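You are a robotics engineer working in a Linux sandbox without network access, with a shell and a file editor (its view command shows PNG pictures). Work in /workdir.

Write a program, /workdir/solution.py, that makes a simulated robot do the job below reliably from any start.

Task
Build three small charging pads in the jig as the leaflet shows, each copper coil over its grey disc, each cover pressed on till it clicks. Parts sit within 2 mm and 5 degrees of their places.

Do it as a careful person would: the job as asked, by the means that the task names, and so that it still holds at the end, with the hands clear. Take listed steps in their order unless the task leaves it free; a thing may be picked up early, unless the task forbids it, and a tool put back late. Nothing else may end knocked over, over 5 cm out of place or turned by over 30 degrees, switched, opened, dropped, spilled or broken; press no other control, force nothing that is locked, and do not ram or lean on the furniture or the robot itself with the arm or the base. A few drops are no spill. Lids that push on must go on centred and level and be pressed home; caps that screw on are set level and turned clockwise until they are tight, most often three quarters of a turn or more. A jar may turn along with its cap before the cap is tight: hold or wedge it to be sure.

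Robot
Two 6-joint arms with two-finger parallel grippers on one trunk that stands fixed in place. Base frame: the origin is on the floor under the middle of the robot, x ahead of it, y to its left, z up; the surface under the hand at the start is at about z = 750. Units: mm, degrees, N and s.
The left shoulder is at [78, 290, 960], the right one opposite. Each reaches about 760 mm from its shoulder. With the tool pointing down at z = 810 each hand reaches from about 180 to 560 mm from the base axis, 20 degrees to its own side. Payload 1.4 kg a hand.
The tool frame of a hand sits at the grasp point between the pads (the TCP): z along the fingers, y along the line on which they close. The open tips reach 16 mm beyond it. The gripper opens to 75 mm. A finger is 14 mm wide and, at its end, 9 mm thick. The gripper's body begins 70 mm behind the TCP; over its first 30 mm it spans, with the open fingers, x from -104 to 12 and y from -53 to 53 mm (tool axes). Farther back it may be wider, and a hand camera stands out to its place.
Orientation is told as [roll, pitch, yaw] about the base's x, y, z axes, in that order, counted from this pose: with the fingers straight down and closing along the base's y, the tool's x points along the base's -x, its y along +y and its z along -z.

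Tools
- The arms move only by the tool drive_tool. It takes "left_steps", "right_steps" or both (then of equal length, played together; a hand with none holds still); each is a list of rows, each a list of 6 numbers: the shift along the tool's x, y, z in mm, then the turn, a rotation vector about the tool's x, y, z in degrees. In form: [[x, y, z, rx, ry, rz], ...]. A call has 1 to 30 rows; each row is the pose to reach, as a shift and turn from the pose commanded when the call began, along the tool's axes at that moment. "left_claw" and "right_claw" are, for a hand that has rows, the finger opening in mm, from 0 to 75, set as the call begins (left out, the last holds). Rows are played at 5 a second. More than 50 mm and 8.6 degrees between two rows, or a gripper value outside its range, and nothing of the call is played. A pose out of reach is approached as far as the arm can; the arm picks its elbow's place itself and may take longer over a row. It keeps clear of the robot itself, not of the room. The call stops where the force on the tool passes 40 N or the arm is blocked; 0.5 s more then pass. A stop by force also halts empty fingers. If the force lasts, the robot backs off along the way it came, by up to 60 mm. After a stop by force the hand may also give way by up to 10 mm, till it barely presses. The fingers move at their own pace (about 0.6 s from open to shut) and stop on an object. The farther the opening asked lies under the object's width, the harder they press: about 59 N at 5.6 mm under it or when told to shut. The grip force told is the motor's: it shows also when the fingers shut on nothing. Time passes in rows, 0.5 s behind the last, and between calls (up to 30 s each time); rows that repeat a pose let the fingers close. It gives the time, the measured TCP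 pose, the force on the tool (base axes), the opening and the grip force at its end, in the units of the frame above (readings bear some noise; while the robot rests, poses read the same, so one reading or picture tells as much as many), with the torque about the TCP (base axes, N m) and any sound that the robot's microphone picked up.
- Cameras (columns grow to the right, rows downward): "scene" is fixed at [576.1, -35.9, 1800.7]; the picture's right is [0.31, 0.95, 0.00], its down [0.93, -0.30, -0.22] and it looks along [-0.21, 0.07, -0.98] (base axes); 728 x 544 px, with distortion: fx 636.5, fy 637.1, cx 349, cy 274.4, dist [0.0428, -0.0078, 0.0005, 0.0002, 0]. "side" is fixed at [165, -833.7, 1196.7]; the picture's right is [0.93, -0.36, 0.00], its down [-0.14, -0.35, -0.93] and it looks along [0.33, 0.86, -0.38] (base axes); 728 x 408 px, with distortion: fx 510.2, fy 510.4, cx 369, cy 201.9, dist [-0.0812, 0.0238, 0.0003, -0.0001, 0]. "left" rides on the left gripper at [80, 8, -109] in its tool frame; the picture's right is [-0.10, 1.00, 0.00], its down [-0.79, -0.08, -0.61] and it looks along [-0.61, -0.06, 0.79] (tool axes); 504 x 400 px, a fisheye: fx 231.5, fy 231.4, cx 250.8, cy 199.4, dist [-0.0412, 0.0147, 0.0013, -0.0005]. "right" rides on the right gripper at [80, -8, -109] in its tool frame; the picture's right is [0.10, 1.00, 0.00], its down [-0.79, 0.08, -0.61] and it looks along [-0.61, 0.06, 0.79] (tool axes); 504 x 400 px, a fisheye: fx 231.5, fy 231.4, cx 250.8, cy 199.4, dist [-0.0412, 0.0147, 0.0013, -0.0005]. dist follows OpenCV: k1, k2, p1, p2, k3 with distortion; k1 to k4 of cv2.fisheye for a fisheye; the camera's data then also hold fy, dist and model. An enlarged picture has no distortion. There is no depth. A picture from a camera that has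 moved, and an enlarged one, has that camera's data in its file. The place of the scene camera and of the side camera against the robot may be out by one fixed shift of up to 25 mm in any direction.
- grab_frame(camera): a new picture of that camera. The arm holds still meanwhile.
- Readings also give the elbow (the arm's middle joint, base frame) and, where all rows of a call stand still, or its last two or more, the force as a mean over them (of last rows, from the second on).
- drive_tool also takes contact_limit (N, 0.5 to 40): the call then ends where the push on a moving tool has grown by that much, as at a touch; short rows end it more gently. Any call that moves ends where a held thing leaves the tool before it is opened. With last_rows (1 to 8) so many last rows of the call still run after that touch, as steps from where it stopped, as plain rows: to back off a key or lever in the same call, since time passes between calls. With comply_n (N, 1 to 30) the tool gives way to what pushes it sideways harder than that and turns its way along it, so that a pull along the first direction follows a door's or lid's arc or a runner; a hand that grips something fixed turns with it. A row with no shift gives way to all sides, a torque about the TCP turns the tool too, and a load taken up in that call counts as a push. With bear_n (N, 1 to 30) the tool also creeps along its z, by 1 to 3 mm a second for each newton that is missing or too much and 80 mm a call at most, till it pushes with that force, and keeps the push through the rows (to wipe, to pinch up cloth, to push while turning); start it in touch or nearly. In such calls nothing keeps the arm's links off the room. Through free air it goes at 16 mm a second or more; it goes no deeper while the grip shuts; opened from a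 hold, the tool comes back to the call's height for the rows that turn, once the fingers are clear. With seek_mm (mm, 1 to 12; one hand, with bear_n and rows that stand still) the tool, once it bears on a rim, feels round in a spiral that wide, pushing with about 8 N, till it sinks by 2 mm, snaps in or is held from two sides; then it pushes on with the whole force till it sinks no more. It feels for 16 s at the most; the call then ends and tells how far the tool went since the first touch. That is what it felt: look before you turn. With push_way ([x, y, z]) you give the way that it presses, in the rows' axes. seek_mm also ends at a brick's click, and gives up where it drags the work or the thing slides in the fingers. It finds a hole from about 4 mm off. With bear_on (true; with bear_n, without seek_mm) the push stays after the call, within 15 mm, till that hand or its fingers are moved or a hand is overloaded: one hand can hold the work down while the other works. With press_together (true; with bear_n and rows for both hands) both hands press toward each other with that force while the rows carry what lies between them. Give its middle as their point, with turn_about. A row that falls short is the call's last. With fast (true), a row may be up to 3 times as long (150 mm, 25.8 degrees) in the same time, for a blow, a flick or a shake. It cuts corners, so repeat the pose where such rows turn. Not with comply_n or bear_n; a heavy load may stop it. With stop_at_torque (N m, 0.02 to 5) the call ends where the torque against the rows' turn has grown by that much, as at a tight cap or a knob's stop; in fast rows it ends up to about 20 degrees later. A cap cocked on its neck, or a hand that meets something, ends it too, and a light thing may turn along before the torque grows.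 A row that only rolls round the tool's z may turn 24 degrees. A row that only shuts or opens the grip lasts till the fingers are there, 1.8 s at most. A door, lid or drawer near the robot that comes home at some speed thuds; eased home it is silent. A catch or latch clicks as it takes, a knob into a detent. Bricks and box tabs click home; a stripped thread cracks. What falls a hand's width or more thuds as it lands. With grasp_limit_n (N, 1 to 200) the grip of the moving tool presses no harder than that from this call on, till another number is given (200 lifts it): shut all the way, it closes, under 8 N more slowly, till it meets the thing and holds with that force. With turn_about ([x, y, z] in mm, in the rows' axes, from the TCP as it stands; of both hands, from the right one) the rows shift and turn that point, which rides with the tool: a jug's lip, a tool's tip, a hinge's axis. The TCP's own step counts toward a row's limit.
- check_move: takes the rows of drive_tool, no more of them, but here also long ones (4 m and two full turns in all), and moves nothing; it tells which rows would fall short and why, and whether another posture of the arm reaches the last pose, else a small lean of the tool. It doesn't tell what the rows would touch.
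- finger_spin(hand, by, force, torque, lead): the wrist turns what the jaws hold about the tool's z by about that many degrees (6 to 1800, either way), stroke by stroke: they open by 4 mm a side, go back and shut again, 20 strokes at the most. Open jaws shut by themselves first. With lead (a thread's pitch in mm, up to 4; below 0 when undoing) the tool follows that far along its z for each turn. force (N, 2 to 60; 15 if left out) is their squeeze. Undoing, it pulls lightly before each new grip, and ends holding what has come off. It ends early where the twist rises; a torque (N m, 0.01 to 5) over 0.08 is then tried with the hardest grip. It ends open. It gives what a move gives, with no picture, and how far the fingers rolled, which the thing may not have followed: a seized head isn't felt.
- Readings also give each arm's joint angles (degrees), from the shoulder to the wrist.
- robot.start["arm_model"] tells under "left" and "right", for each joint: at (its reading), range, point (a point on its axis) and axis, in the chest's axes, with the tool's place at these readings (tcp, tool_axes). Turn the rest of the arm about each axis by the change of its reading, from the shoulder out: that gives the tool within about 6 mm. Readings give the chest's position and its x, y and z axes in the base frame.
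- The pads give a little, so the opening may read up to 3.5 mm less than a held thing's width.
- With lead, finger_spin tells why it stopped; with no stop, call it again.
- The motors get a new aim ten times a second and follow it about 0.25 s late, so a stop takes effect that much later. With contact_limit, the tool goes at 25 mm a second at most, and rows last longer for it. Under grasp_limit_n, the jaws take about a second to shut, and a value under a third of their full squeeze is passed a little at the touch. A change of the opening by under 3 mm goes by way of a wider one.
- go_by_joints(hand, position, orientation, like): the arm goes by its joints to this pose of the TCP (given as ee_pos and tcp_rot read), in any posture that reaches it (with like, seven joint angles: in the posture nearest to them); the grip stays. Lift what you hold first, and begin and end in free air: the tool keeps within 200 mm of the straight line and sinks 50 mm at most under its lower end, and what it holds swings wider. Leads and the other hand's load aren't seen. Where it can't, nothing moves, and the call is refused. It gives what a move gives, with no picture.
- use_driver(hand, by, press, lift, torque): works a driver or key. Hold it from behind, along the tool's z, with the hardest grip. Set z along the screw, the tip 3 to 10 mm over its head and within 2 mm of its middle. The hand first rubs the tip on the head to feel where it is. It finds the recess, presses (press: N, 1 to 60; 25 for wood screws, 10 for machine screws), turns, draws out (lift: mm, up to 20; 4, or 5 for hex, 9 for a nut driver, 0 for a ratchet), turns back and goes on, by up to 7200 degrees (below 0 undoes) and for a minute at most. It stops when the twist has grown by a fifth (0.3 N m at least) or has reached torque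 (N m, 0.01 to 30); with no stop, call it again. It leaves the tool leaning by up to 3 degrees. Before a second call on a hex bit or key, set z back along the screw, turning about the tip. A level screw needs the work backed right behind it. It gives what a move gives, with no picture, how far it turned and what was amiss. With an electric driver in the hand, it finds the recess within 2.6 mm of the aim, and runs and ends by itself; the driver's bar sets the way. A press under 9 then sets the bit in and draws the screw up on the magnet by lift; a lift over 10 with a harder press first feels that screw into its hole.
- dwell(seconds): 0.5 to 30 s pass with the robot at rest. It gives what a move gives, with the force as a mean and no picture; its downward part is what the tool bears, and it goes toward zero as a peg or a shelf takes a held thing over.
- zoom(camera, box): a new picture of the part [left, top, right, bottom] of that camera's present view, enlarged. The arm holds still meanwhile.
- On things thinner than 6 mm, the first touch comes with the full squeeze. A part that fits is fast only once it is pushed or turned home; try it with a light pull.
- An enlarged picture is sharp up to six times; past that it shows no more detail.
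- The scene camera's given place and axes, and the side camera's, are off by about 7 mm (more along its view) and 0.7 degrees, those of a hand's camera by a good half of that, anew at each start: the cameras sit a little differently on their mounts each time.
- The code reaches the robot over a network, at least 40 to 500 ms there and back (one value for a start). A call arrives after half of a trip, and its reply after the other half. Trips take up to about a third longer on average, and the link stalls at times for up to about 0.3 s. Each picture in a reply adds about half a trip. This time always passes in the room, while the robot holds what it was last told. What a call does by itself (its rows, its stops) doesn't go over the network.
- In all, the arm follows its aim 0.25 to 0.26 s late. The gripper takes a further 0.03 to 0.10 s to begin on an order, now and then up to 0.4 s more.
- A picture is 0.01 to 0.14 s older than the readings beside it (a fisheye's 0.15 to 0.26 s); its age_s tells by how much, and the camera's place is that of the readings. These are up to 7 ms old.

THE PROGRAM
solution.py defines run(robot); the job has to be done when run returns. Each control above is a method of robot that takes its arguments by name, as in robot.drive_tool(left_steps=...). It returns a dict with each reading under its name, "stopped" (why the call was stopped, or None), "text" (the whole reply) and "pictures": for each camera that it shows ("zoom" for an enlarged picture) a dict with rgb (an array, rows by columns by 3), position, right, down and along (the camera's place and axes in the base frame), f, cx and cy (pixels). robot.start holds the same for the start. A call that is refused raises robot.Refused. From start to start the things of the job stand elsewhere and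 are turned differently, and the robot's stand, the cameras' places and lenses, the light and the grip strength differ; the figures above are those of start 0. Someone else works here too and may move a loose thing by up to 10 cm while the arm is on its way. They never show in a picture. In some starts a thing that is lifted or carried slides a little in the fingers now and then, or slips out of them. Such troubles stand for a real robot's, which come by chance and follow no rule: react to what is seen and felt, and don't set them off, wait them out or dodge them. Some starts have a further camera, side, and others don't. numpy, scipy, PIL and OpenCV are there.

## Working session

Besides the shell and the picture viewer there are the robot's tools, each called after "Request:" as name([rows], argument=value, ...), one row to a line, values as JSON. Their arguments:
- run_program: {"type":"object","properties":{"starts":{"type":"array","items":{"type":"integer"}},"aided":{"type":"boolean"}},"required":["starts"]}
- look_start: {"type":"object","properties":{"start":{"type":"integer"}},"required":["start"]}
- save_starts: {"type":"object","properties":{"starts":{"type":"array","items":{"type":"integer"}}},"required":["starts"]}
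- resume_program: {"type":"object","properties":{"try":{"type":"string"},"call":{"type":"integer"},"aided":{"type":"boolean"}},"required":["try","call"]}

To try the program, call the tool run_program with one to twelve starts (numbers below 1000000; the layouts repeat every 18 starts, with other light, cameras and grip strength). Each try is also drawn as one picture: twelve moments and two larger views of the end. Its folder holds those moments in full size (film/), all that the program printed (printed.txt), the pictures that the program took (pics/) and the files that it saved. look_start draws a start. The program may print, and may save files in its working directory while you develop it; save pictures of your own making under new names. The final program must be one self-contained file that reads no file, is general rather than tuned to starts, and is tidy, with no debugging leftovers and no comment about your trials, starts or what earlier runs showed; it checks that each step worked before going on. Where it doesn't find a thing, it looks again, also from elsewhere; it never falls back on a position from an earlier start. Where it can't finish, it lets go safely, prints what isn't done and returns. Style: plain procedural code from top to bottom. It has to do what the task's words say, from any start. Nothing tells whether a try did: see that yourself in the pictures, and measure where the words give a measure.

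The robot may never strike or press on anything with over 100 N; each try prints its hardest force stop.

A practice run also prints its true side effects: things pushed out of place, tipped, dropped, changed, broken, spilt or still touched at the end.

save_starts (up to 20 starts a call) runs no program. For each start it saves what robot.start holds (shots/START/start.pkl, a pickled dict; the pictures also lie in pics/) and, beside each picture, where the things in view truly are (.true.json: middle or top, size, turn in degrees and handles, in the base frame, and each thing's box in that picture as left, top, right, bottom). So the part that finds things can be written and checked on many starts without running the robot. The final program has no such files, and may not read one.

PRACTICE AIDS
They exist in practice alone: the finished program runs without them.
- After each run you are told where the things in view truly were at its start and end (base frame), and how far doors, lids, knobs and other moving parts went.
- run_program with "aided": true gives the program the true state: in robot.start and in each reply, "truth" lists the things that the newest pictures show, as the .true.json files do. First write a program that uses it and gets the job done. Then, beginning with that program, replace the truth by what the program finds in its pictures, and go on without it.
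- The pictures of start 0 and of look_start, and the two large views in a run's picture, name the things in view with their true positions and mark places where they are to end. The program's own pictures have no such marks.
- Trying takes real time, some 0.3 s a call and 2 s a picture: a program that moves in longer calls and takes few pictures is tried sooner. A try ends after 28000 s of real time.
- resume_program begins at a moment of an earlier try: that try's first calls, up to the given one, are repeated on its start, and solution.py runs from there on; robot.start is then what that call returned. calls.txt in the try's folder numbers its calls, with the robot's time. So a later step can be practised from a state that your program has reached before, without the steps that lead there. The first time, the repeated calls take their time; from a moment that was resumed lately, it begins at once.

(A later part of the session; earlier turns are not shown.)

Request:
run_program(starts=[160,161,162,163,164,165,166,167,168,169,175,176])

```text
start 160: the program ran to its end; ended at 1355 s after 644 calls; force stops 0; side effects: none; picture: runs/040_start160/film.png
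truly, at the start (base frame, mm): bottom shell middle [417.0, 228.0, 771.0], turned 1.0 degrees; ferrite disc middle [594.0, 123.0, 767.0], turned -90.0 degrees; copper coil middle [594.0, -105.0, 767.0], turned -90.0 degrees; circuit board middle [517.0, 33.0, 768.0], turned -90.0 degrees; bottom shell middle [517.0, 229.0, 771.0], turned 1.0 degrees; ferrite disc middle [594.0, 47.0, 767.0], turned -90.0 degrees; copper coil middle [594.0, -181.0, 767.0], turned -90.0 degrees; circuit board middle [517.0, -67.0, 768.0], turned -90.0 degrees; bottom shell middle [617.0, 230.0, 771.0], turned 1.0 degrees; ferrite disc middle [594.0, -29.0, 767.0], turned -90.0 degrees; copper coil middle [594.0, -257.0, 767.0], turned -90.0 degrees; circuit board middle [517.0, -167.0, 768.0], turned -90.0 degrees; top cover middle [373.0, -380.0, 771.0], turned 1.0 degrees; top cover middle [473.0, -378.0, 771.0], turned 1.0 degrees; top cover middle [573.0, -376.0, 771.0], turned 1.0 degrees; post cap middle [375.0, 395.0, 757.0], turned -90.0 degrees
truly, at the end (base frame, mm): bottom shell middle [400.0, -59.0, 773.0], turned -90.0 degrees; ferrite disc middle [417.0, -160.0, 773.0], turned -105.0 degrees; copper coil middle [417.0, -160.0, 775.0], turned -112.0 degrees; circuit board middle [382.0, 40.0, 774.0], turned -91.0 degrees; bottom shell middle [400.0, -160.0, 773.0], turned -90.0 degrees; ferrite disc middle [417.0, 40.0, 773.0], turned -59.0 degrees; copper coil middle [416.0, -59.0, 775.0], turned -101.0 degrees; circuit board middle [381.0, -60.0, 774.0], turned -90.0 degrees; bottom shell middle [400.0, 40.0, 773.0], turned -90.0 degrees; ferrite disc middle [417.0, -59.0, 773.0], turned -123.0 degrees; copper coil middle [417.0, 40.0, 775.0], turned -100.0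 degrees; circuit board middle [381.0, -160.0, 774.0], turned -91.0 degrees; top cover middle [406.0, 40.0, 776.0], turned -90.0 degrees; top cover middle [406.0, -59.0, 776.0], turned -90.0 degrees; top cover middle [406.0, -160.0, 776.0], turned -89.0 degrees; arm collar middle [375.0, 515.0, 765.0], turned -90.0 degrees
Pad 1 is built.
Pad 2 is built.
Pad 3 is built.

start 161: the program ran to its end; ended at 1207 s after 664 calls; force stops 0; side effects: none; picture: runs/040_start161/film.png
truly, at the start (base frame, mm): bottom shell middle [380.0, 241.0, 771.0], turned 5.0 degrees; ferrite disc middle [540.0, 130.0, 767.0], turned -90.0 degrees; copper coil middle [540.0, -98.0, 767.0], turned -90.0 degrees; circuit board middle [463.0, 40.0, 768.0], turned -90.0 degrees; bottom shell middle [480.0, 250.0, 771.0], turned 5.0 degrees; ferrite disc middle [540.0, 54.0, 767.0], turned -90.0 degrees; copper coil middle [540.0, -174.0, 767.0], turned -90.0 degrees; circuit board middle [463.0, -60.0, 768.0], turned -90.0 degrees; bottom shell middle [579.0, 259.0, 771.0], turned 5.0 degrees; ferrite disc middle [540.0, -22.0, 767.0], turned -90.0 degrees; copper coil middle [540.0, -250.0, 767.0], turned -90.0 degrees; circuit board middle [463.0, -160.0, 768.0], turned -90.0 degrees; top cover middle [368.0, -376.0, 771.0], turned 0.0 degrees; top cover middle [468.0, -377.0, 771.0], turned 0.0 degrees; top cover middle [568.0, -378.0, 771.0], turned 0.0 degrees; post cap middle [325.0, 395.0, 757.0], turned -90.0 degrees
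truly, at the end (base frame, mm): bottom shell middle [350.0, 40.0, 773.0], turned -90.0 degrees; ferrite disc middle [366.0, 41.0, 773.0], turned -69.0 degrees; copper coil middle [367.0, -160.0, 775.0], turned -99.0 degrees; circuit board middle [331.0, 40.0, 774.0], turned -91.0 degrees; bottom shell middle [350.0, -160.0, 773.0], turned -90.0 degrees; ferrite disc middle [366.0, -60.0, 773.0], turned -62.0 degrees; copper coil middle [366.0, -60.0, 775.0], turned -146.0 degrees; circuit board middle [331.0, -60.0, 774.0], turned -90.0 degrees; bottom shell middle [350.0, -60.0, 773.0], turned -90.0 degrees; ferrite disc middle [367.0, -160.0, 773.0], turned -121.0 degrees; copper coil middle [367.0, 40.0, 775.0], turned -96.0 degrees; circuit board middle [332.0, -160.0, 774.0], turned -90.0 degrees; top cover middle [356.0, 40.0, 776.0], turned -90.0 degrees; top cover middle [356.0, -60.0, 776.0], turned -90.0 degrees; top cover middle [356.0, -160.0, 776.0], turned -90.0 degrees; arm collar middle [325.0, 515.0, 765.0], turned -90.0 degrees
Pad 1 is built.
Pad 2 is built.
Pad 3 is built.

start 162: the program ran to its end; ended at 1178 s after 591 calls; force stops 0; side effects: none; picture: runs/040_start162/film.png
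truly, at the start (base frame, mm): bottom shell middle [365.0, 333.0, 771.0], turned -4.0 degrees; ferrite disc middle [526.0, 177.0, 767.0], turned -89.0 degrees; copper coil middle [528.0, -51.0, 767.0], turned -89.0 degrees; circuit board middle [450.0, 86.0, 768.0], turned -89.0 degrees; bottom shell middle [465.0, 327.0, 771.0], turned -4.0 degrees; ferrite disc middle [527.0, 101.0, 767.0], turned -89.0 degrees; copper coil middle [529.0, -127.0, 767.0], turned -89.0 degrees; circuit board middle [451.0, -14.0, 768.0], turned -89.0 degrees; bottom shell middle [564.0, 320.0, 771.0], turned -4.0 degrees; ferrite disc middle [527.0, 25.0, 767.0], turned -89.0 degrees; copper coil middle [529.0, -203.0, 767.0], turned -89.0 degrees; circuit board middle [452.0, -114.0, 768.0], turned -89.0 degrees; top cover middle [364.0, -322.0, 771.0], turned -4.0 degrees; top cover middle [464.0, -329.0, 771.0], turned -4.0 degrees; top cover middle [563.0, -336.0, 771.0], turned -4.0 degrees; peg board middle [498.0, -13.0, 761.0], turned -89.0 degrees
truly, at the end (base frame, mm): bottom shell middle [350.0, 90.0, 773.0], turned -90.0 degrees; ferrite disc middle [367.0, 90.0, 773.0], turned -77.0 degrees; copper coil middle [367.0, 90.0, 775.0], turned -123.0 degrees; circuit board middle [332.0, 90.0, 774.0], turned -89.0 degrees; bottom shell middle [350.0, -10.0, 773.0], turned -90.0 degrees; ferrite disc middle [366.0, -10.0, 773.0], turned -67.0 degrees; copper coil middle [367.0, -109.0, 775.0], turned -101.0 degrees; circuit board middle [331.0, -9.0, 774.0], turned -90.0 degrees; bottom shell middle [350.0, -109.0, 773.0], turned -90.0 degrees; ferrite disc middle [367.0, -109.0, 773.0], turned -56.0 degrees; copper coil middle [366.0, -10.0, 775.0], turned -101.0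 degrees; circuit board middle [332.0, -109.0, 774.0], turned -89.0 degrees; top cover middle [356.0, 90.0, 776.0], turned -90.0 degrees; top cover middle [356.0, -10.0, 776.0], turned -90.0 degrees; top cover middle [356.0, -109.0, 776.0], turned 90.0 degrees; post cap middle [325.0, 445.0, 757.0], turned -90.0 degrees
Pad 1 is built.
Pad 2 is built.
Pad 3 is built.

start 163: the program ran to its end; ended at 1309 s after 763 calls; force stops 0; side effects: none; picture: runs/040_start163/film.png
truly, at the start (base frame, mm): bottom shell middle [389.0, 326.0, 771.0], turned -6.0 degrees; ferrite disc middle [588.0, 194.0, 767.0], turned -90.0 degrees; copper coil middle [586.0, -34.0, 767.0], turned -90.0 degrees; circuit board middle [510.0, 105.0, 768.0], turned -90.0 degrees; bottom shell middle [488.0, 316.0, 771.0], turned -6.0 degrees; ferrite disc middle [587.0, 118.0, 767.0], turned -90.0 degrees; copper coil middle [585.0, -110.0, 767.0], turned -90.0 degrees; circuit board middle [509.0, 5.0, 768.0], turned -90.0 degrees; bottom shell middle [588.0, 307.0, 771.0], turned -6.0 degrees; ferrite disc middle [586.0, 42.0, 767.0], turned -90.0 degrees; copper coil middle [585.0, -186.0, 767.0], turned -90.0 degrees; circuit board middle [508.0, -95.0, 768.0], turned -90.0 degrees; top cover middle [411.0, -331.0, 771.0], turned 8.0 degrees; top cover middle [510.0, -317.0, 771.0], turned 8.0 degrees; top cover middle [609.0, -303.0, 771.0], turned 8.0 degrees; shell board middle [489.0, 323.0, 758.0], turned -96.0 degrees
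truly, at the end (base frame, mm): bottom shell middle [400.0, -110.0, 773.0], turned -90.0 degrees; ferrite disc middle [417.0, -110.0, 773.0], turned -108.0 degrees; copper coil middle [417.0, -110.0, 775.0], turned -124.0 degrees; circuit board middle [381.0, 90.0, 774.0], turned -90.0 degrees; bottom shell middle [400.0, -10.0, 773.0], turned -90.0 degrees; ferrite disc middle [416.0, 91.0, 773.0], turned -79.0 degrees; copper coil middle [417.0, 90.0, 775.0], turned -36.0 degrees; circuit board middle [382.0, -9.0, 774.0], turned -90.0 degrees; bottom shell middle [400.0, 90.0, 773.0], turned -90.0 degrees; ferrite disc middle [417.0, -9.0, 773.0], turned -56.0 degrees; copper coil middle [417.0, -9.0, 775.0], turned -102.0 degrees; circuit board middle [381.0, -110.0, 774.0], turned -90.0 degrees; top cover middle [406.0, 90.0, 776.0], turned 90.0 degrees; top cover middle [406.0, -10.0, 776.0], turned -90.0 degrees; top cover middle [406.0, -110.0, 776.0], turned 90.0 degrees; post cap middle [375.0, 445.0, 757.0], turned -90.0 degrees
Pad 1 is built.
Pad 2 is built.
Pad 3 is built.

start 164: the program ran to its end; ended at 1168 s after 713 calls; force stops 0; side effects: none; picture: runs/040_start164/film.png
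truly, at the start (base frame, mm): bottom shell middle [405.0, 317.0, 771.0], turned 3.0 degrees; ferrite disc middle [578.0, 193.0, 767.0], turned -90.0 degrees; copper coil middle [579.0, -35.0, 767.0], turned -90.0 degrees; circuit board middle [501.0, 103.0, 768.0], turned -90.0 degrees; bottom shell middle [505.0, 322.0, 771.0], turned 3.0 degrees; ferrite disc middle [578.0, 117.0, 767.0], turned -90.0 degrees; copper coil middle [579.0, -111.0, 767.0], turned -90.0 degrees; circuit board middle [501.0, 3.0, 768.0], turned -90.0 degrees; bottom shell middle [605.0, 327.0, 771.0], turned 3.0 degrees; ferrite disc middle [578.0, 41.0, 767.0], turned -90.0 degrees; copper coil middle [579.0, -187.0, 767.0], turned -90.0 degrees; circuit board middle [502.0, -97.0, 768.0], turned -90.0 degrees; top cover middle [399.0, -314.0, 771.0], turned 3.0 degrees; top cover middle [499.0, -308.0, 771.0], turned 3.0 degrees; top cover middle [598.0, -303.0, 771.0], turned 3.0 degrees; cover board middle [499.0, -309.0, 758.0], turned -87.0 degrees
truly, at the end (base frame, mm): bottom shell middle [400.0, -110.0, 773.0], turned -90.0 degrees; ferrite disc middle [416.0, 90.0, 773.0], turned -79.0 degrees; copper coil middle [417.0, -110.0, 775.0], turned -122.0 degrees; circuit board middle [381.0, 90.0, 774.0], turned -90.0 degrees; bottom shell middle [400.0, -9.0, 773.0], turned -90.0 degrees; ferrite disc middle [416.0, -109.0, 773.0], turned -99.0 degrees; copper coil middle [417.0, 90.0, 775.0], turned -101.0 degrees; circuit board middle [381.0, -9.0, 774.0], turned -90.0 degrees; bottom shell middle [400.0, 90.0, 773.0], turned -90.0 degrees; ferrite disc middle [416.0, -9.0, 773.0], turned -59.0 degrees; copper coil middle [417.0, -9.0, 775.0], turned -103.0 degrees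; circuit board middle [381.0, -110.0, 774.0], turned -90.0 degrees; top cover middle [406.0, 90.0, 776.0], turned 90.0 degrees; top cover middle [406.0, -9.0, 776.0], turned -90.0 degrees; top cover middle [406.0, -110.0, 776.0], turned 90.0 degrees; post cap middle [375.0, 445.0, 757.0], turned -90.0 degrees
Pad 1 is built.
Pad 2 is built.
Pad 3 is built.

start 165: the program ran to its end; ended at 1275 s after 732 calls; force stops 0; side effects: none; picture: runs/040_start165/film.png
truly, at the start (base frame, mm): bottom shell middle [383.0, 365.0, 771.0], turned 5.0 degrees; ferrite disc middle [587.0, 216.0, 767.0], turned -89.0 degrees; copper coil middle [591.0, -12.0, 767.0], turned -89.0 degrees; circuit board middle [512.0, 125.0, 768.0], turned -89.0 degrees; bottom shell middle [482.0, 374.0, 771.0], turned 5.0 degrees; ferrite disc middle [588.0, 140.0, 767.0], turned -89.0 degrees; copper coil middle [592.0, -88.0, 767.0], turned -89.0 degrees; circuit board middle [513.0, 25.0, 768.0], turned -89.0 degrees; bottom shell middle [582.0, 382.0, 771.0], turned 5.0 degrees; ferrite disc middle [590.0, 64.0, 767.0], turned -89.0 degrees; copper coil middle [593.0, -164.0, 767.0], turned -89.0 degrees; circuit board middle [515.0, -75.0, 768.0], turned -89.0 degrees; top cover middle [461.0, -283.0, 771.0], turned 3.0 degrees; top cover middle [561.0, -279.0, 771.0], turned 3.0 degrees; top cover middle [660.0, -274.0, 771.0], turned 3.0 degrees; post cap middle [375.0, 495.0, 757.0], turned -90.0 degrees
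truly, at the end (base frame, mm): bottom shell middle [400.0, -60.0, 773.0], turned -90.0 degrees; ferrite disc middle [417.0, 140.0, 773.0], turned -79.0 degrees; copper coil middle [417.0, -60.0, 775.0], turned -124.0 degrees; circuit board middle [381.0, 140.0, 774.0], turned -90.0 degrees; bottom shell middle [400.0, 140.0, 773.0], turned -90.0 degrees; ferrite disc middle [417.0, 40.0, 773.0], turned -71.0 degrees; copper coil middle [417.0, 40.0, 775.0], turned -101.0 degrees; circuit board middle [382.0, 40.0, 774.0], turned -90.0 degrees; bottom shell middle [400.0, 40.0, 773.0], turned -90.0 degrees; ferrite disc middle [417.0, -60.0, 773.0], turned -66.0 degrees; copper coil middle [417.0, 140.0, 775.0], turned -72.0 degrees; circuit board middle [382.0, -60.0, 774.0], turned -90.0 degrees; top cover middle [406.0, 140.0, 776.0], turned 90.0 degrees; top cover middle [406.0, 40.0, 776.0], turned -90.0 degrees; top cover middle [406.0, -60.0, 776.0], turned -90.0 degrees; post cap middle [375.0, 495.0, 757.0], turned -90.0 degrees
Pad 1 is built.
Pad 2 is built.
Pad 3 is built.

start 166: the program ran to its end; ended at 1051 s after 651 calls; force stops 0; side effects: none; picture: runs/040_start166/film.png
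truly, at the start (base frame, mm): bottom shell middle [299.0, 305.0, 771.0], turned -3.0 degrees; ferrite disc middle [493.0, 192.0, 767.0], turned -89.0 degrees; copper coil middle [495.0, -36.0, 767.0], turned -89.0 degrees; circuit board middle [417.0, 101.0, 768.0], turned -89.0 degrees; bottom shell middle [399.0, 300.0, 771.0], turned -3.0 degrees; ferrite disc middle [494.0, 116.0, 767.0], turned -89.0 degrees; copper coil middle [496.0, -112.0, 767.0], turned -89.0 degrees; circuit board middle [418.0, 1.0, 768.0], turned -89.0 degrees; bottom shell middle [499.0, 295.0, 771.0], turned -3.0 degrees; ferrite disc middle [494.0, 40.0, 767.0], turned -89.0 degrees; copper coil middle [497.0, -188.0, 767.0], turned -89.0 degrees; circuit board middle [419.0, -99.0, 768.0], turned -89.0 degrees; top cover middle [264.0, -307.0, 771.0], turned -1.0 degrees; top cover middle [364.0, -308.0, 771.0], turned -1.0 degrees; top cover middle [464.0, -309.0, 771.0], turned -1.0 degrees; shell board middle [399.0, 307.0, 758.0], turned -93.0 degrees
truly, at the end (base frame, mm): bottom shell middle [300.0, -110.0, 773.0], turned -90.0 degrees; ferrite disc middle [316.0, 90.0, 773.0], turned -79.0 degrees; copper coil middle [316.0, -110.0, 775.0], turned -123.0 degrees; circuit board middle [281.0, 91.0, 774.0], turned -90.0 degrees; bottom shell middle [300.0, 90.0, 773.0], turned -90.0 degrees; ferrite disc middle [316.0, -9.0, 773.0], turned -65.0 degrees; copper coil middle [316.0, -10.0, 775.0], turned -113.0 degrees; circuit board middle [281.0, -9.0, 774.0], turned -90.0 degrees; bottom shell middle [300.0, -10.0, 773.0], turned -90.0 degrees; ferrite disc middle [316.0, -109.0, 773.0], turned -56.0 degrees; copper coil middle [316.0, 90.0, 775.0], turned -102.0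 degrees; circuit board middle [281.0, -110.0, 774.0], turned -90.0 degrees; top cover middle [306.0, 90.0, 776.0], turned -90.0 degrees; top cover middle [306.0, -10.0, 776.0], turned -90.0 degrees; top cover middle [306.0, -110.0, 776.0], turned -90.0 degrees; post cap middle [275.0, 445.0, 757.0], turned -90.0 degrees
Pad 1 is built.
Pad 2 is built.
Pad 3 is built.

start 167: the program ran to its end; ended at 1529 s after 819 calls; force stops 0; side effects: none; picture: runs/040_start167/film.png
truly, at the start (base frame, mm): bottom shell middle [356.0, 268.0, 771.0], turned -1.0 degrees; ferrite disc middle [540.0, 145.0, 767.0], turned -90.0 degrees; copper coil middle [540.0, -83.0, 767.0], turned -90.0 degrees; circuit board middle [463.0, 55.0, 768.0], turned -90.0 degrees; bottom shell middle [456.0, 266.0, 771.0], turned -1.0 degrees; ferrite disc middle [540.0, 69.0, 767.0], turned -90.0 degrees; copper coil middle [540.0, -159.0, 767.0], turned -90.0 degrees; circuit board middle [463.0, -45.0, 768.0], turned -90.0 degrees; bottom shell middle [556.0, 263.0, 771.0], turned -1.0 degrees; ferrite disc middle [540.0, -7.0, 767.0], turned -90.0 degrees; copper coil middle [541.0, -235.0, 767.0], turned -90.0 degrees; circuit board middle [463.0, -145.0, 768.0], turned -90.0 degrees; top cover middle [404.0, -374.0, 771.0], turned 1.0 degrees; top cover middle [504.0, -372.0, 771.0], turned 1.0 degrees; top cover middle [604.0, -370.0, 771.0], turned 1.0 degrees; post cap middle [325.0, 395.0, 757.0], turned -90.0 degrees
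truly, at the end (base frame, mm): bottom shell middle [350.0, -160.0, 773.0], turned -90.0 degrees; ferrite disc middle [366.0, 39.0, 773.0], turned -70.0 degrees; copper coil middle [366.0, -59.0, 775.0], turned -125.0 degrees; circuit board middle [331.0, 40.0, 774.0], turned -90.0 degrees; bottom shell middle [350.0, -60.0, 773.0], turned -90.0 degrees; ferrite disc middle [366.0, -59.0, 773.0], turned -61.0 degrees; copper coil middle [366.0, -160.0, 775.0], turned -100.0 degrees; circuit board middle [331.0, -59.0, 774.0], turned -90.0 degrees; bottom shell middle [350.0, 40.0, 773.0], turned -90.0 degrees; ferrite disc middle [366.0, -160.0, 773.0], turned -121.0 degrees; copper coil middle [366.0, 40.0, 775.0], turned -98.0 degrees; circuit board middle [331.0, -159.0, 774.0], turned -90.0 degrees; top cover middle [356.0, 40.0, 776.0], turned -90.0 degrees; top cover middle [356.0, -160.0, 776.0], turned -90.0 degrees; top cover middle [356.0, -60.0, 776.0], turned 90.0 degrees; post cap middle [325.0, 395.0, 757.0], turned -90.0 degrees
Pad 1 is built.
Pad 2 is built.
Pad 3 is built.

start 168: the program ran to its end; ended at 1108 s after 653 calls; force stops 0; side effects: none; picture: runs/040_start168/film.png
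truly, at the start (base frame, mm): bottom shell middle [373.0, 256.0, 771.0], turned 1.0 degrees; ferrite disc middle [542.0, 141.0, 767.0], turned -91.0 degrees; copper coil middle [539.0, -87.0, 767.0], turned -91.0 degrees; circuit board middle [464.0, 52.0, 768.0], turned -91.0 degrees; bottom shell middle [473.0, 257.0, 771.0], turned 1.0 degrees; ferrite disc middle [541.0, 65.0, 767.0], turned -91.0 degrees; copper coil middle [538.0, -163.0, 767.0], turned -91.0 degrees; circuit board middle [463.0, -48.0, 768.0], turned -91.0 degrees; bottom shell middle [573.0, 259.0, 771.0], turned 1.0 degrees; ferrite disc middle [540.0, -11.0, 767.0], turned -91.0 degrees; copper coil middle [537.0, -239.0, 767.0], turned -91.0 degrees; circuit board middle [461.0, -148.0, 768.0], turned -91.0 degrees; top cover middle [328.0, -371.0, 771.0], turned 4.0 degrees; top cover middle [427.0, -364.0, 771.0], turned 4.0 degrees; top cover middle [527.0, -357.0, 771.0], turned 4.0 degrees; cover board middle [427.0, -364.0, 758.0], turned -86.0 degrees
truly, at the end (base frame, mm): bottom shell middle [350.0, -160.0, 773.0], turned -90.0 degrees; ferrite disc middle [366.0, 40.0, 773.0], turned -71.0 degrees; copper coil middle [366.0, -160.0, 775.0], turned -126.0 degrees; circuit board middle [331.0, 40.0, 774.0], turned -89.0 degrees; bottom shell middle [350.0, -60.0, 773.0], turned -90.0 degrees; ferrite disc middle [367.0, -59.0, 773.0], turned -64.0 degrees; copper coil middle [367.0, -59.0, 775.0], turned -105.0 degrees; circuit board middle [332.0, -60.0, 774.0], turned -90.0 degrees; bottom shell middle [350.0, 40.0, 773.0], turned -90.0 degrees; ferrite disc middle [366.0, -160.0, 773.0], turned -124.0 degrees; copper coil middle [366.0, 40.0, 775.0], turned -100.0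 degrees; circuit board middle [331.0, -161.0, 774.0], turned -90.0 degrees; top cover middle [356.0, 40.0, 776.0], turned -89.0 degrees; top cover middle [356.0, -60.0, 776.0], turned -90.0 degrees; top cover middle [356.0, -160.0, 776.0], turned -90.0 degrees; arm collar middle [325.0, 515.0, 765.0], turned -90.0 degrees
Pad 1 is built.
Pad 2 is built.
Pad 3 is built.

start 169: the program ran to its end; ended at 1194 s after 700 calls; force stops 0; side effects: none; picture: runs/040_start169/film.png
truly, at the start (base frame, mm): bottom shell middle [422.0, 323.0, 771.0], turned 0.0 degrees; ferrite disc middle [588.0, 176.0, 767.0], turned -89.0 degrees; copper coil middle [591.0, -52.0, 767.0], turned -89.0 degrees; circuit board middle [512.0, 85.0, 768.0], turned -89.0 degrees; bottom shell middle [522.0, 323.0, 771.0], turned 0.0 degrees; ferrite disc middle [589.0, 100.0, 767.0], turned -89.0 degrees; copper coil middle [593.0, -128.0, 767.0], turned -89.0 degrees; circuit board middle [514.0, -15.0, 768.0], turned -89.0 degrees; bottom shell middle [622.0, 324.0, 771.0], turned 0.0 degrees; ferrite disc middle [590.0, 24.0, 767.0], turned -89.0 degrees; copper coil middle [594.0, -204.0, 767.0], turned -89.0 degrees; circuit board middle [515.0, -115.0, 768.0], turned -89.0 degrees; top cover middle [370.0, -310.0, 771.0], turned 0.0 degrees; top cover middle [470.0, -309.0, 771.0], turned 0.0 degrees; top cover middle [570.0, -308.0, 771.0], turned 0.0 degrees; cover board middle [470.0, -309.0, 758.0], turned -90.0 degrees
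truly, at the end (base frame, mm): bottom shell middle [400.0, -110.0, 773.0], turned -90.0 degrees; ferrite disc middle [416.0, 90.0, 773.0], turned -77.0 degrees; copper coil middle [416.0, -110.0, 775.0], turned -123.0 degrees; circuit board middle [382.0, 90.0, 774.0], turned -91.0 degrees; bottom shell middle [400.0, 90.0, 773.0], turned -90.0 degrees; ferrite disc middle [416.0, -110.0, 773.0], turned -69.0 degrees; copper coil middle [417.0, 90.0, 775.0], turned -101.0 degrees; circuit board middle [381.0, -10.0, 774.0], turned -90.0 degrees; bottom shell middle [400.0, -10.0, 773.0], turned -90.0 degrees; ferrite disc middle [417.0, -10.0, 773.0], turned -59.0 degrees; copper coil middle [417.0, -10.0, 775.0], turned -100.0 degrees; circuit board middle [381.0, -109.0, 774.0], turned -90.0 degrees; top cover middle [406.0, 90.0, 776.0], turned 90.0 degrees; top cover middle [406.0, -10.0, 776.0], turned -90.0 degrees; top cover middle [406.0, -110.0, 776.0], turned -90.0 degrees; post cap middle [375.0, 445.0, 757.0], turned -90.0 degrees
Pad 1 is built.
Pad 2 is built.
Pad 3 is built.

start 175: the program ran to its end; ended at 1283 s after 739 calls; force stops 0; side effects: none; picture: runs/040_start175/film.png
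truly, at the start (base frame, mm): bottom shell middle [440.0, 278.0, 771.0], turned -11.0 degrees; ferrite disc middle [590.0, 130.0, 767.0], turned -90.0 degrees; copper coil middle [590.0, -98.0, 767.0], turned -90.0 degrees; circuit board middle [513.0, 40.0, 768.0], turned -90.0 degrees; bottom shell middle [539.0, 259.0, 771.0], turned -11.0 degrees; ferrite disc middle [590.0, 54.0, 767.0], turned -90.0 degrees; copper coil middle [590.0, -174.0, 767.0], turned -90.0 degrees; circuit board middle [513.0, -60.0, 768.0], turned -90.0 degrees; bottom shell middle [637.0, 241.0, 771.0], turned -11.0 degrees; ferrite disc middle [590.0, -22.0, 767.0], turned -90.0 degrees; copper coil middle [590.0, -250.0, 767.0], turned -90.0 degrees; circuit board middle [513.0, -160.0, 768.0], turned -90.0 degrees; top cover middle [386.0, -384.0, 771.0], turned 1.0 degrees; top cover middle [486.0, -382.0, 771.0], turned 1.0 degrees; top cover middle [585.0, -381.0, 771.0], turned 1.0 degrees; shell board middle [540.0, 266.0, 758.0], turned -101.0 degrees
truly, at the end (base frame, mm): bottom shell middle [400.0, -60.0, 773.0], turned -90.0 degrees; ferrite disc middle [417.0, -159.0, 773.0], turned -106.0 degrees; copper coil middle [417.0, -159.0, 775.0], turned -101.0 degrees; circuit board middle [382.0, 41.0, 774.0], turned -90.0 degrees; bottom shell middle [400.0, -160.0, 773.0], turned -90.0 degrees; ferrite disc middle [417.0, 40.0, 773.0], turned -56.0 degrees; copper coil middle [417.0, -60.0, 775.0], turned -100.0 degrees; circuit board middle [382.0, -60.0, 774.0], turned -90.0 degrees; bottom shell middle [400.0, 40.0, 773.0], turned -90.0 degrees; ferrite disc middle [416.0, -60.0, 773.0], turned -122.0 degrees; copper coil middle [417.0, 40.0, 775.0], turned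 -104.0 degrees; circuit board middle [381.0, -160.0, 774.0], turned -89.0 degrees; top cover middle [406.0, 40.0, 776.0], turned -90.0 degrees; top cover middle [406.0, -60.0, 776.0], turned -90.0 degrees; top cover middle [406.0, -160.0, 776.0], turned 90.0 degrees; arm collar middle [375.0, 515.0, 765.0], turned -90.0 degrees
Pad 1 is built.
Pad 2 is built.
Pad 3 is built.

start 176: the program ran to its end; ended at 1304 s after 675 calls; force stops 0; side effects: none; picture: runs/040_start176/film.png
truly, at the start (base frame, mm): bottom shell middle [343.0, 361.0, 771.0], turned -7.0 degrees; ferrite disc middle [526.0, 228.0, 767.0], turned -89.0 degrees; copper coil middle [530.0, 0.0, 767.0], turned -89.0 degrees; circuit board middle [451.0, 137.0, 768.0], turned -89.0 degrees; bottom shell middle [442.0, 349.0, 771.0], turned -7.0 degrees; ferrite disc middle [528.0, 152.0, 767.0], turned -89.0 degrees; copper coil middle [532.0, -76.0, 767.0], turned -89.0 degrees; circuit board middle [453.0, 37.0, 768.0], turned -89.0 degrees; bottom shell middle [542.0, 337.0, 771.0], turned -7.0 degrees; ferrite disc middle [529.0, 76.0, 767.0], turned -89.0 degrees; copper coil middle [533.0, -152.0, 767.0], turned -89.0 degrees; circuit board middle [454.0, -63.0, 768.0], turned -89.0 degrees; top cover middle [428.0, -263.0, 771.0], turned 0.0 degrees; top cover middle [528.0, -263.0, 771.0], turned 0.0 degrees; top cover middle [628.0, -264.0, 771.0], turned 0.0 degrees; shell board middle [443.0, 356.0, 758.0], turned -97.0 degrees
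truly, at the end (base frame, mm): bottom shell middle [350.0, -60.0, 773.0], turned -90.0 degrees; ferrite disc middle [367.0, 140.0, 773.0], turned -79.0 degrees; copper coil middle [367.0, 140.0, 775.0], turned -120.0 degrees; circuit board middle [331.0, 140.0, 774.0], turned -89.0 degrees; bottom shell middle [350.0, 140.0, 773.0], turned -90.0 degrees; ferrite disc middle [367.0, 41.0, 773.0], turned -70.0 degrees; copper coil middle [367.0, -60.0, 775.0], turned -109.0 degrees; circuit board middle [331.0, 40.0, 774.0], turned -90.0 degrees; bottom shell middle [350.0, 40.0, 773.0], turned -90.0 degrees; ferrite disc middle [367.0, -60.0, 773.0], turned -63.0 degrees; copper coil middle [367.0, 41.0, 775.0], turned -102.0 degrees; circuit board middle [332.0, -59.0, 774.0], turned -90.0 degrees; top cover middle [356.0, 140.0, 776.0], turned -90.0 degrees; top cover middle [356.0, 40.0, 776.0], turned 90.0 degrees; top cover middle [356.0, -60.0, 776.0], turned 90.0 degrees; post cap middle [325.0, 495.0, 757.0], turned -90.0 degrees
Pad 1 is built.
Pad 2 is built.
Pad 3 is built.
```

```bash
cd /workdir && cmp solution.py dev/sol_040.txt && echo same; python dev/t_search.py runs/040_* ; ls runs/040_start167; cat dev/t_search.py; cat dev/t_around.py
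```

```text
same
runs/040_start160 1.0 []
runs/040_start161 2.0 [391]
runs/040_start162 1.0 []
runs/040_start163 4.0 [313, 430, 507]
runs/040_start164 1.0 []
runs/040_start165 1.0 []
runs/040_start166 1.0 []
runs/040_start167 1.0 []
runs/040_start168 1.0 []
runs/040_start169 1.0 []
runs/040_start175 1.0 []
runs/040_start176 1.0 []
calls.txt
film
film.png
pics
printed.txt
solution.py
import sys,glob,json
for d in sys.argv[1:]:
    n=[int(f.split('/')[-1].split('_')[0]) for f in glob.glob(d+'/pics/*_zoom.json') if json.load(open(f))['position'][2]>1400]
    n=sorted(n); print(d, len(n)/6, n[6::6])
import sys,glob,json,cv2,numpy as np
rows=[]
for a in sys.argv[1:]:
    d,n=a.split(':'); n=int(n); d='/workdir/runs/'+d
    F=sorted((int(f.split('/')[-1].split('_')[0]),f) for f in glob.glob(d+'/pics/*_zoom.json'))
    hand=[(k,f) for k,f in F if json.load(open(f))['position'][2]<1400]
    pick=[x for x in hand if x[0]<n][-4:][::-1][::2][::-1]+[x for x in hand if x[0]<n][-2:-1]+[x for x in hand if x[0]>n][:1]
    ims=[]
    for k,f in pick:
        im=cv2.resize(cv2.imread(f[:-4]+'png'),(330,330),interpolation=cv2.INTER_AREA); cv2.putText(im,d[-3:]+' #%d'%k,(4,16),0,0.55,(0,255,255),2); ims.append(im)
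    rows.append(np.hstack(ims))
cv2.imwrite('/workdir/a.png',np.vstack(rows))
```

View /workdir/runs/040_start167/film.png

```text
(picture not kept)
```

```bash
cd /workdir && python dev/t_around.py 040_start161:391 040_start163:313 040_start163:430 040_start163:507 && cp a.png a1.png; head -5 runs/040_start161/calls.txt; grep -il 'thud\|left the tool\|leaves' runs/040_*/calls.txt; cat dev/t_seq.py
```

```text
1 0.9 s go_by_joints
2 1.9 s go_by_joints
3 2.5 s zoom
4 3.0 s zoom
5 3.5 s zoom
import sys,glob,json,cv2,numpy as np
d='/workdir/runs/'+sys.argv[1]; lo,hi=int(sys.argv[2]),int(sys.argv[3]); cols=int(sys.argv[4]); size=int(sys.argv[5]); which=sys.argv[6] if len(sys.argv)>6 else 'w'
F=sorted((int(f.split('/')[-1].split('_')[0]),f) for f in glob.glob(d+'/pics/*_zoom.json'))
ims=[]
for k,f in F:
    if not lo<=k<=hi: continue
    j=json.load(open(f))
    if (j['f']<600)!=(which=='w'): continue
    print(k,np.round(j['position'],1),np.round(j['along'],2),round(j['f']))
    im=cv2.resize(cv2.imread(f[:-4]+'png'),(size,size),interpolation=cv2.INTER_AREA); cv2.putText(im,'#%d'%k,(4,16),0,0.55,(0,255,255),2); ims.append(im)
while len(ims)%cols: ims.append(0*ims[0])
cv2.imwrite('/workdir/a.png',np.vstack([np.hstack(ims[i:i+cols]) for i in range(0,len(ims),cols)]))
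```

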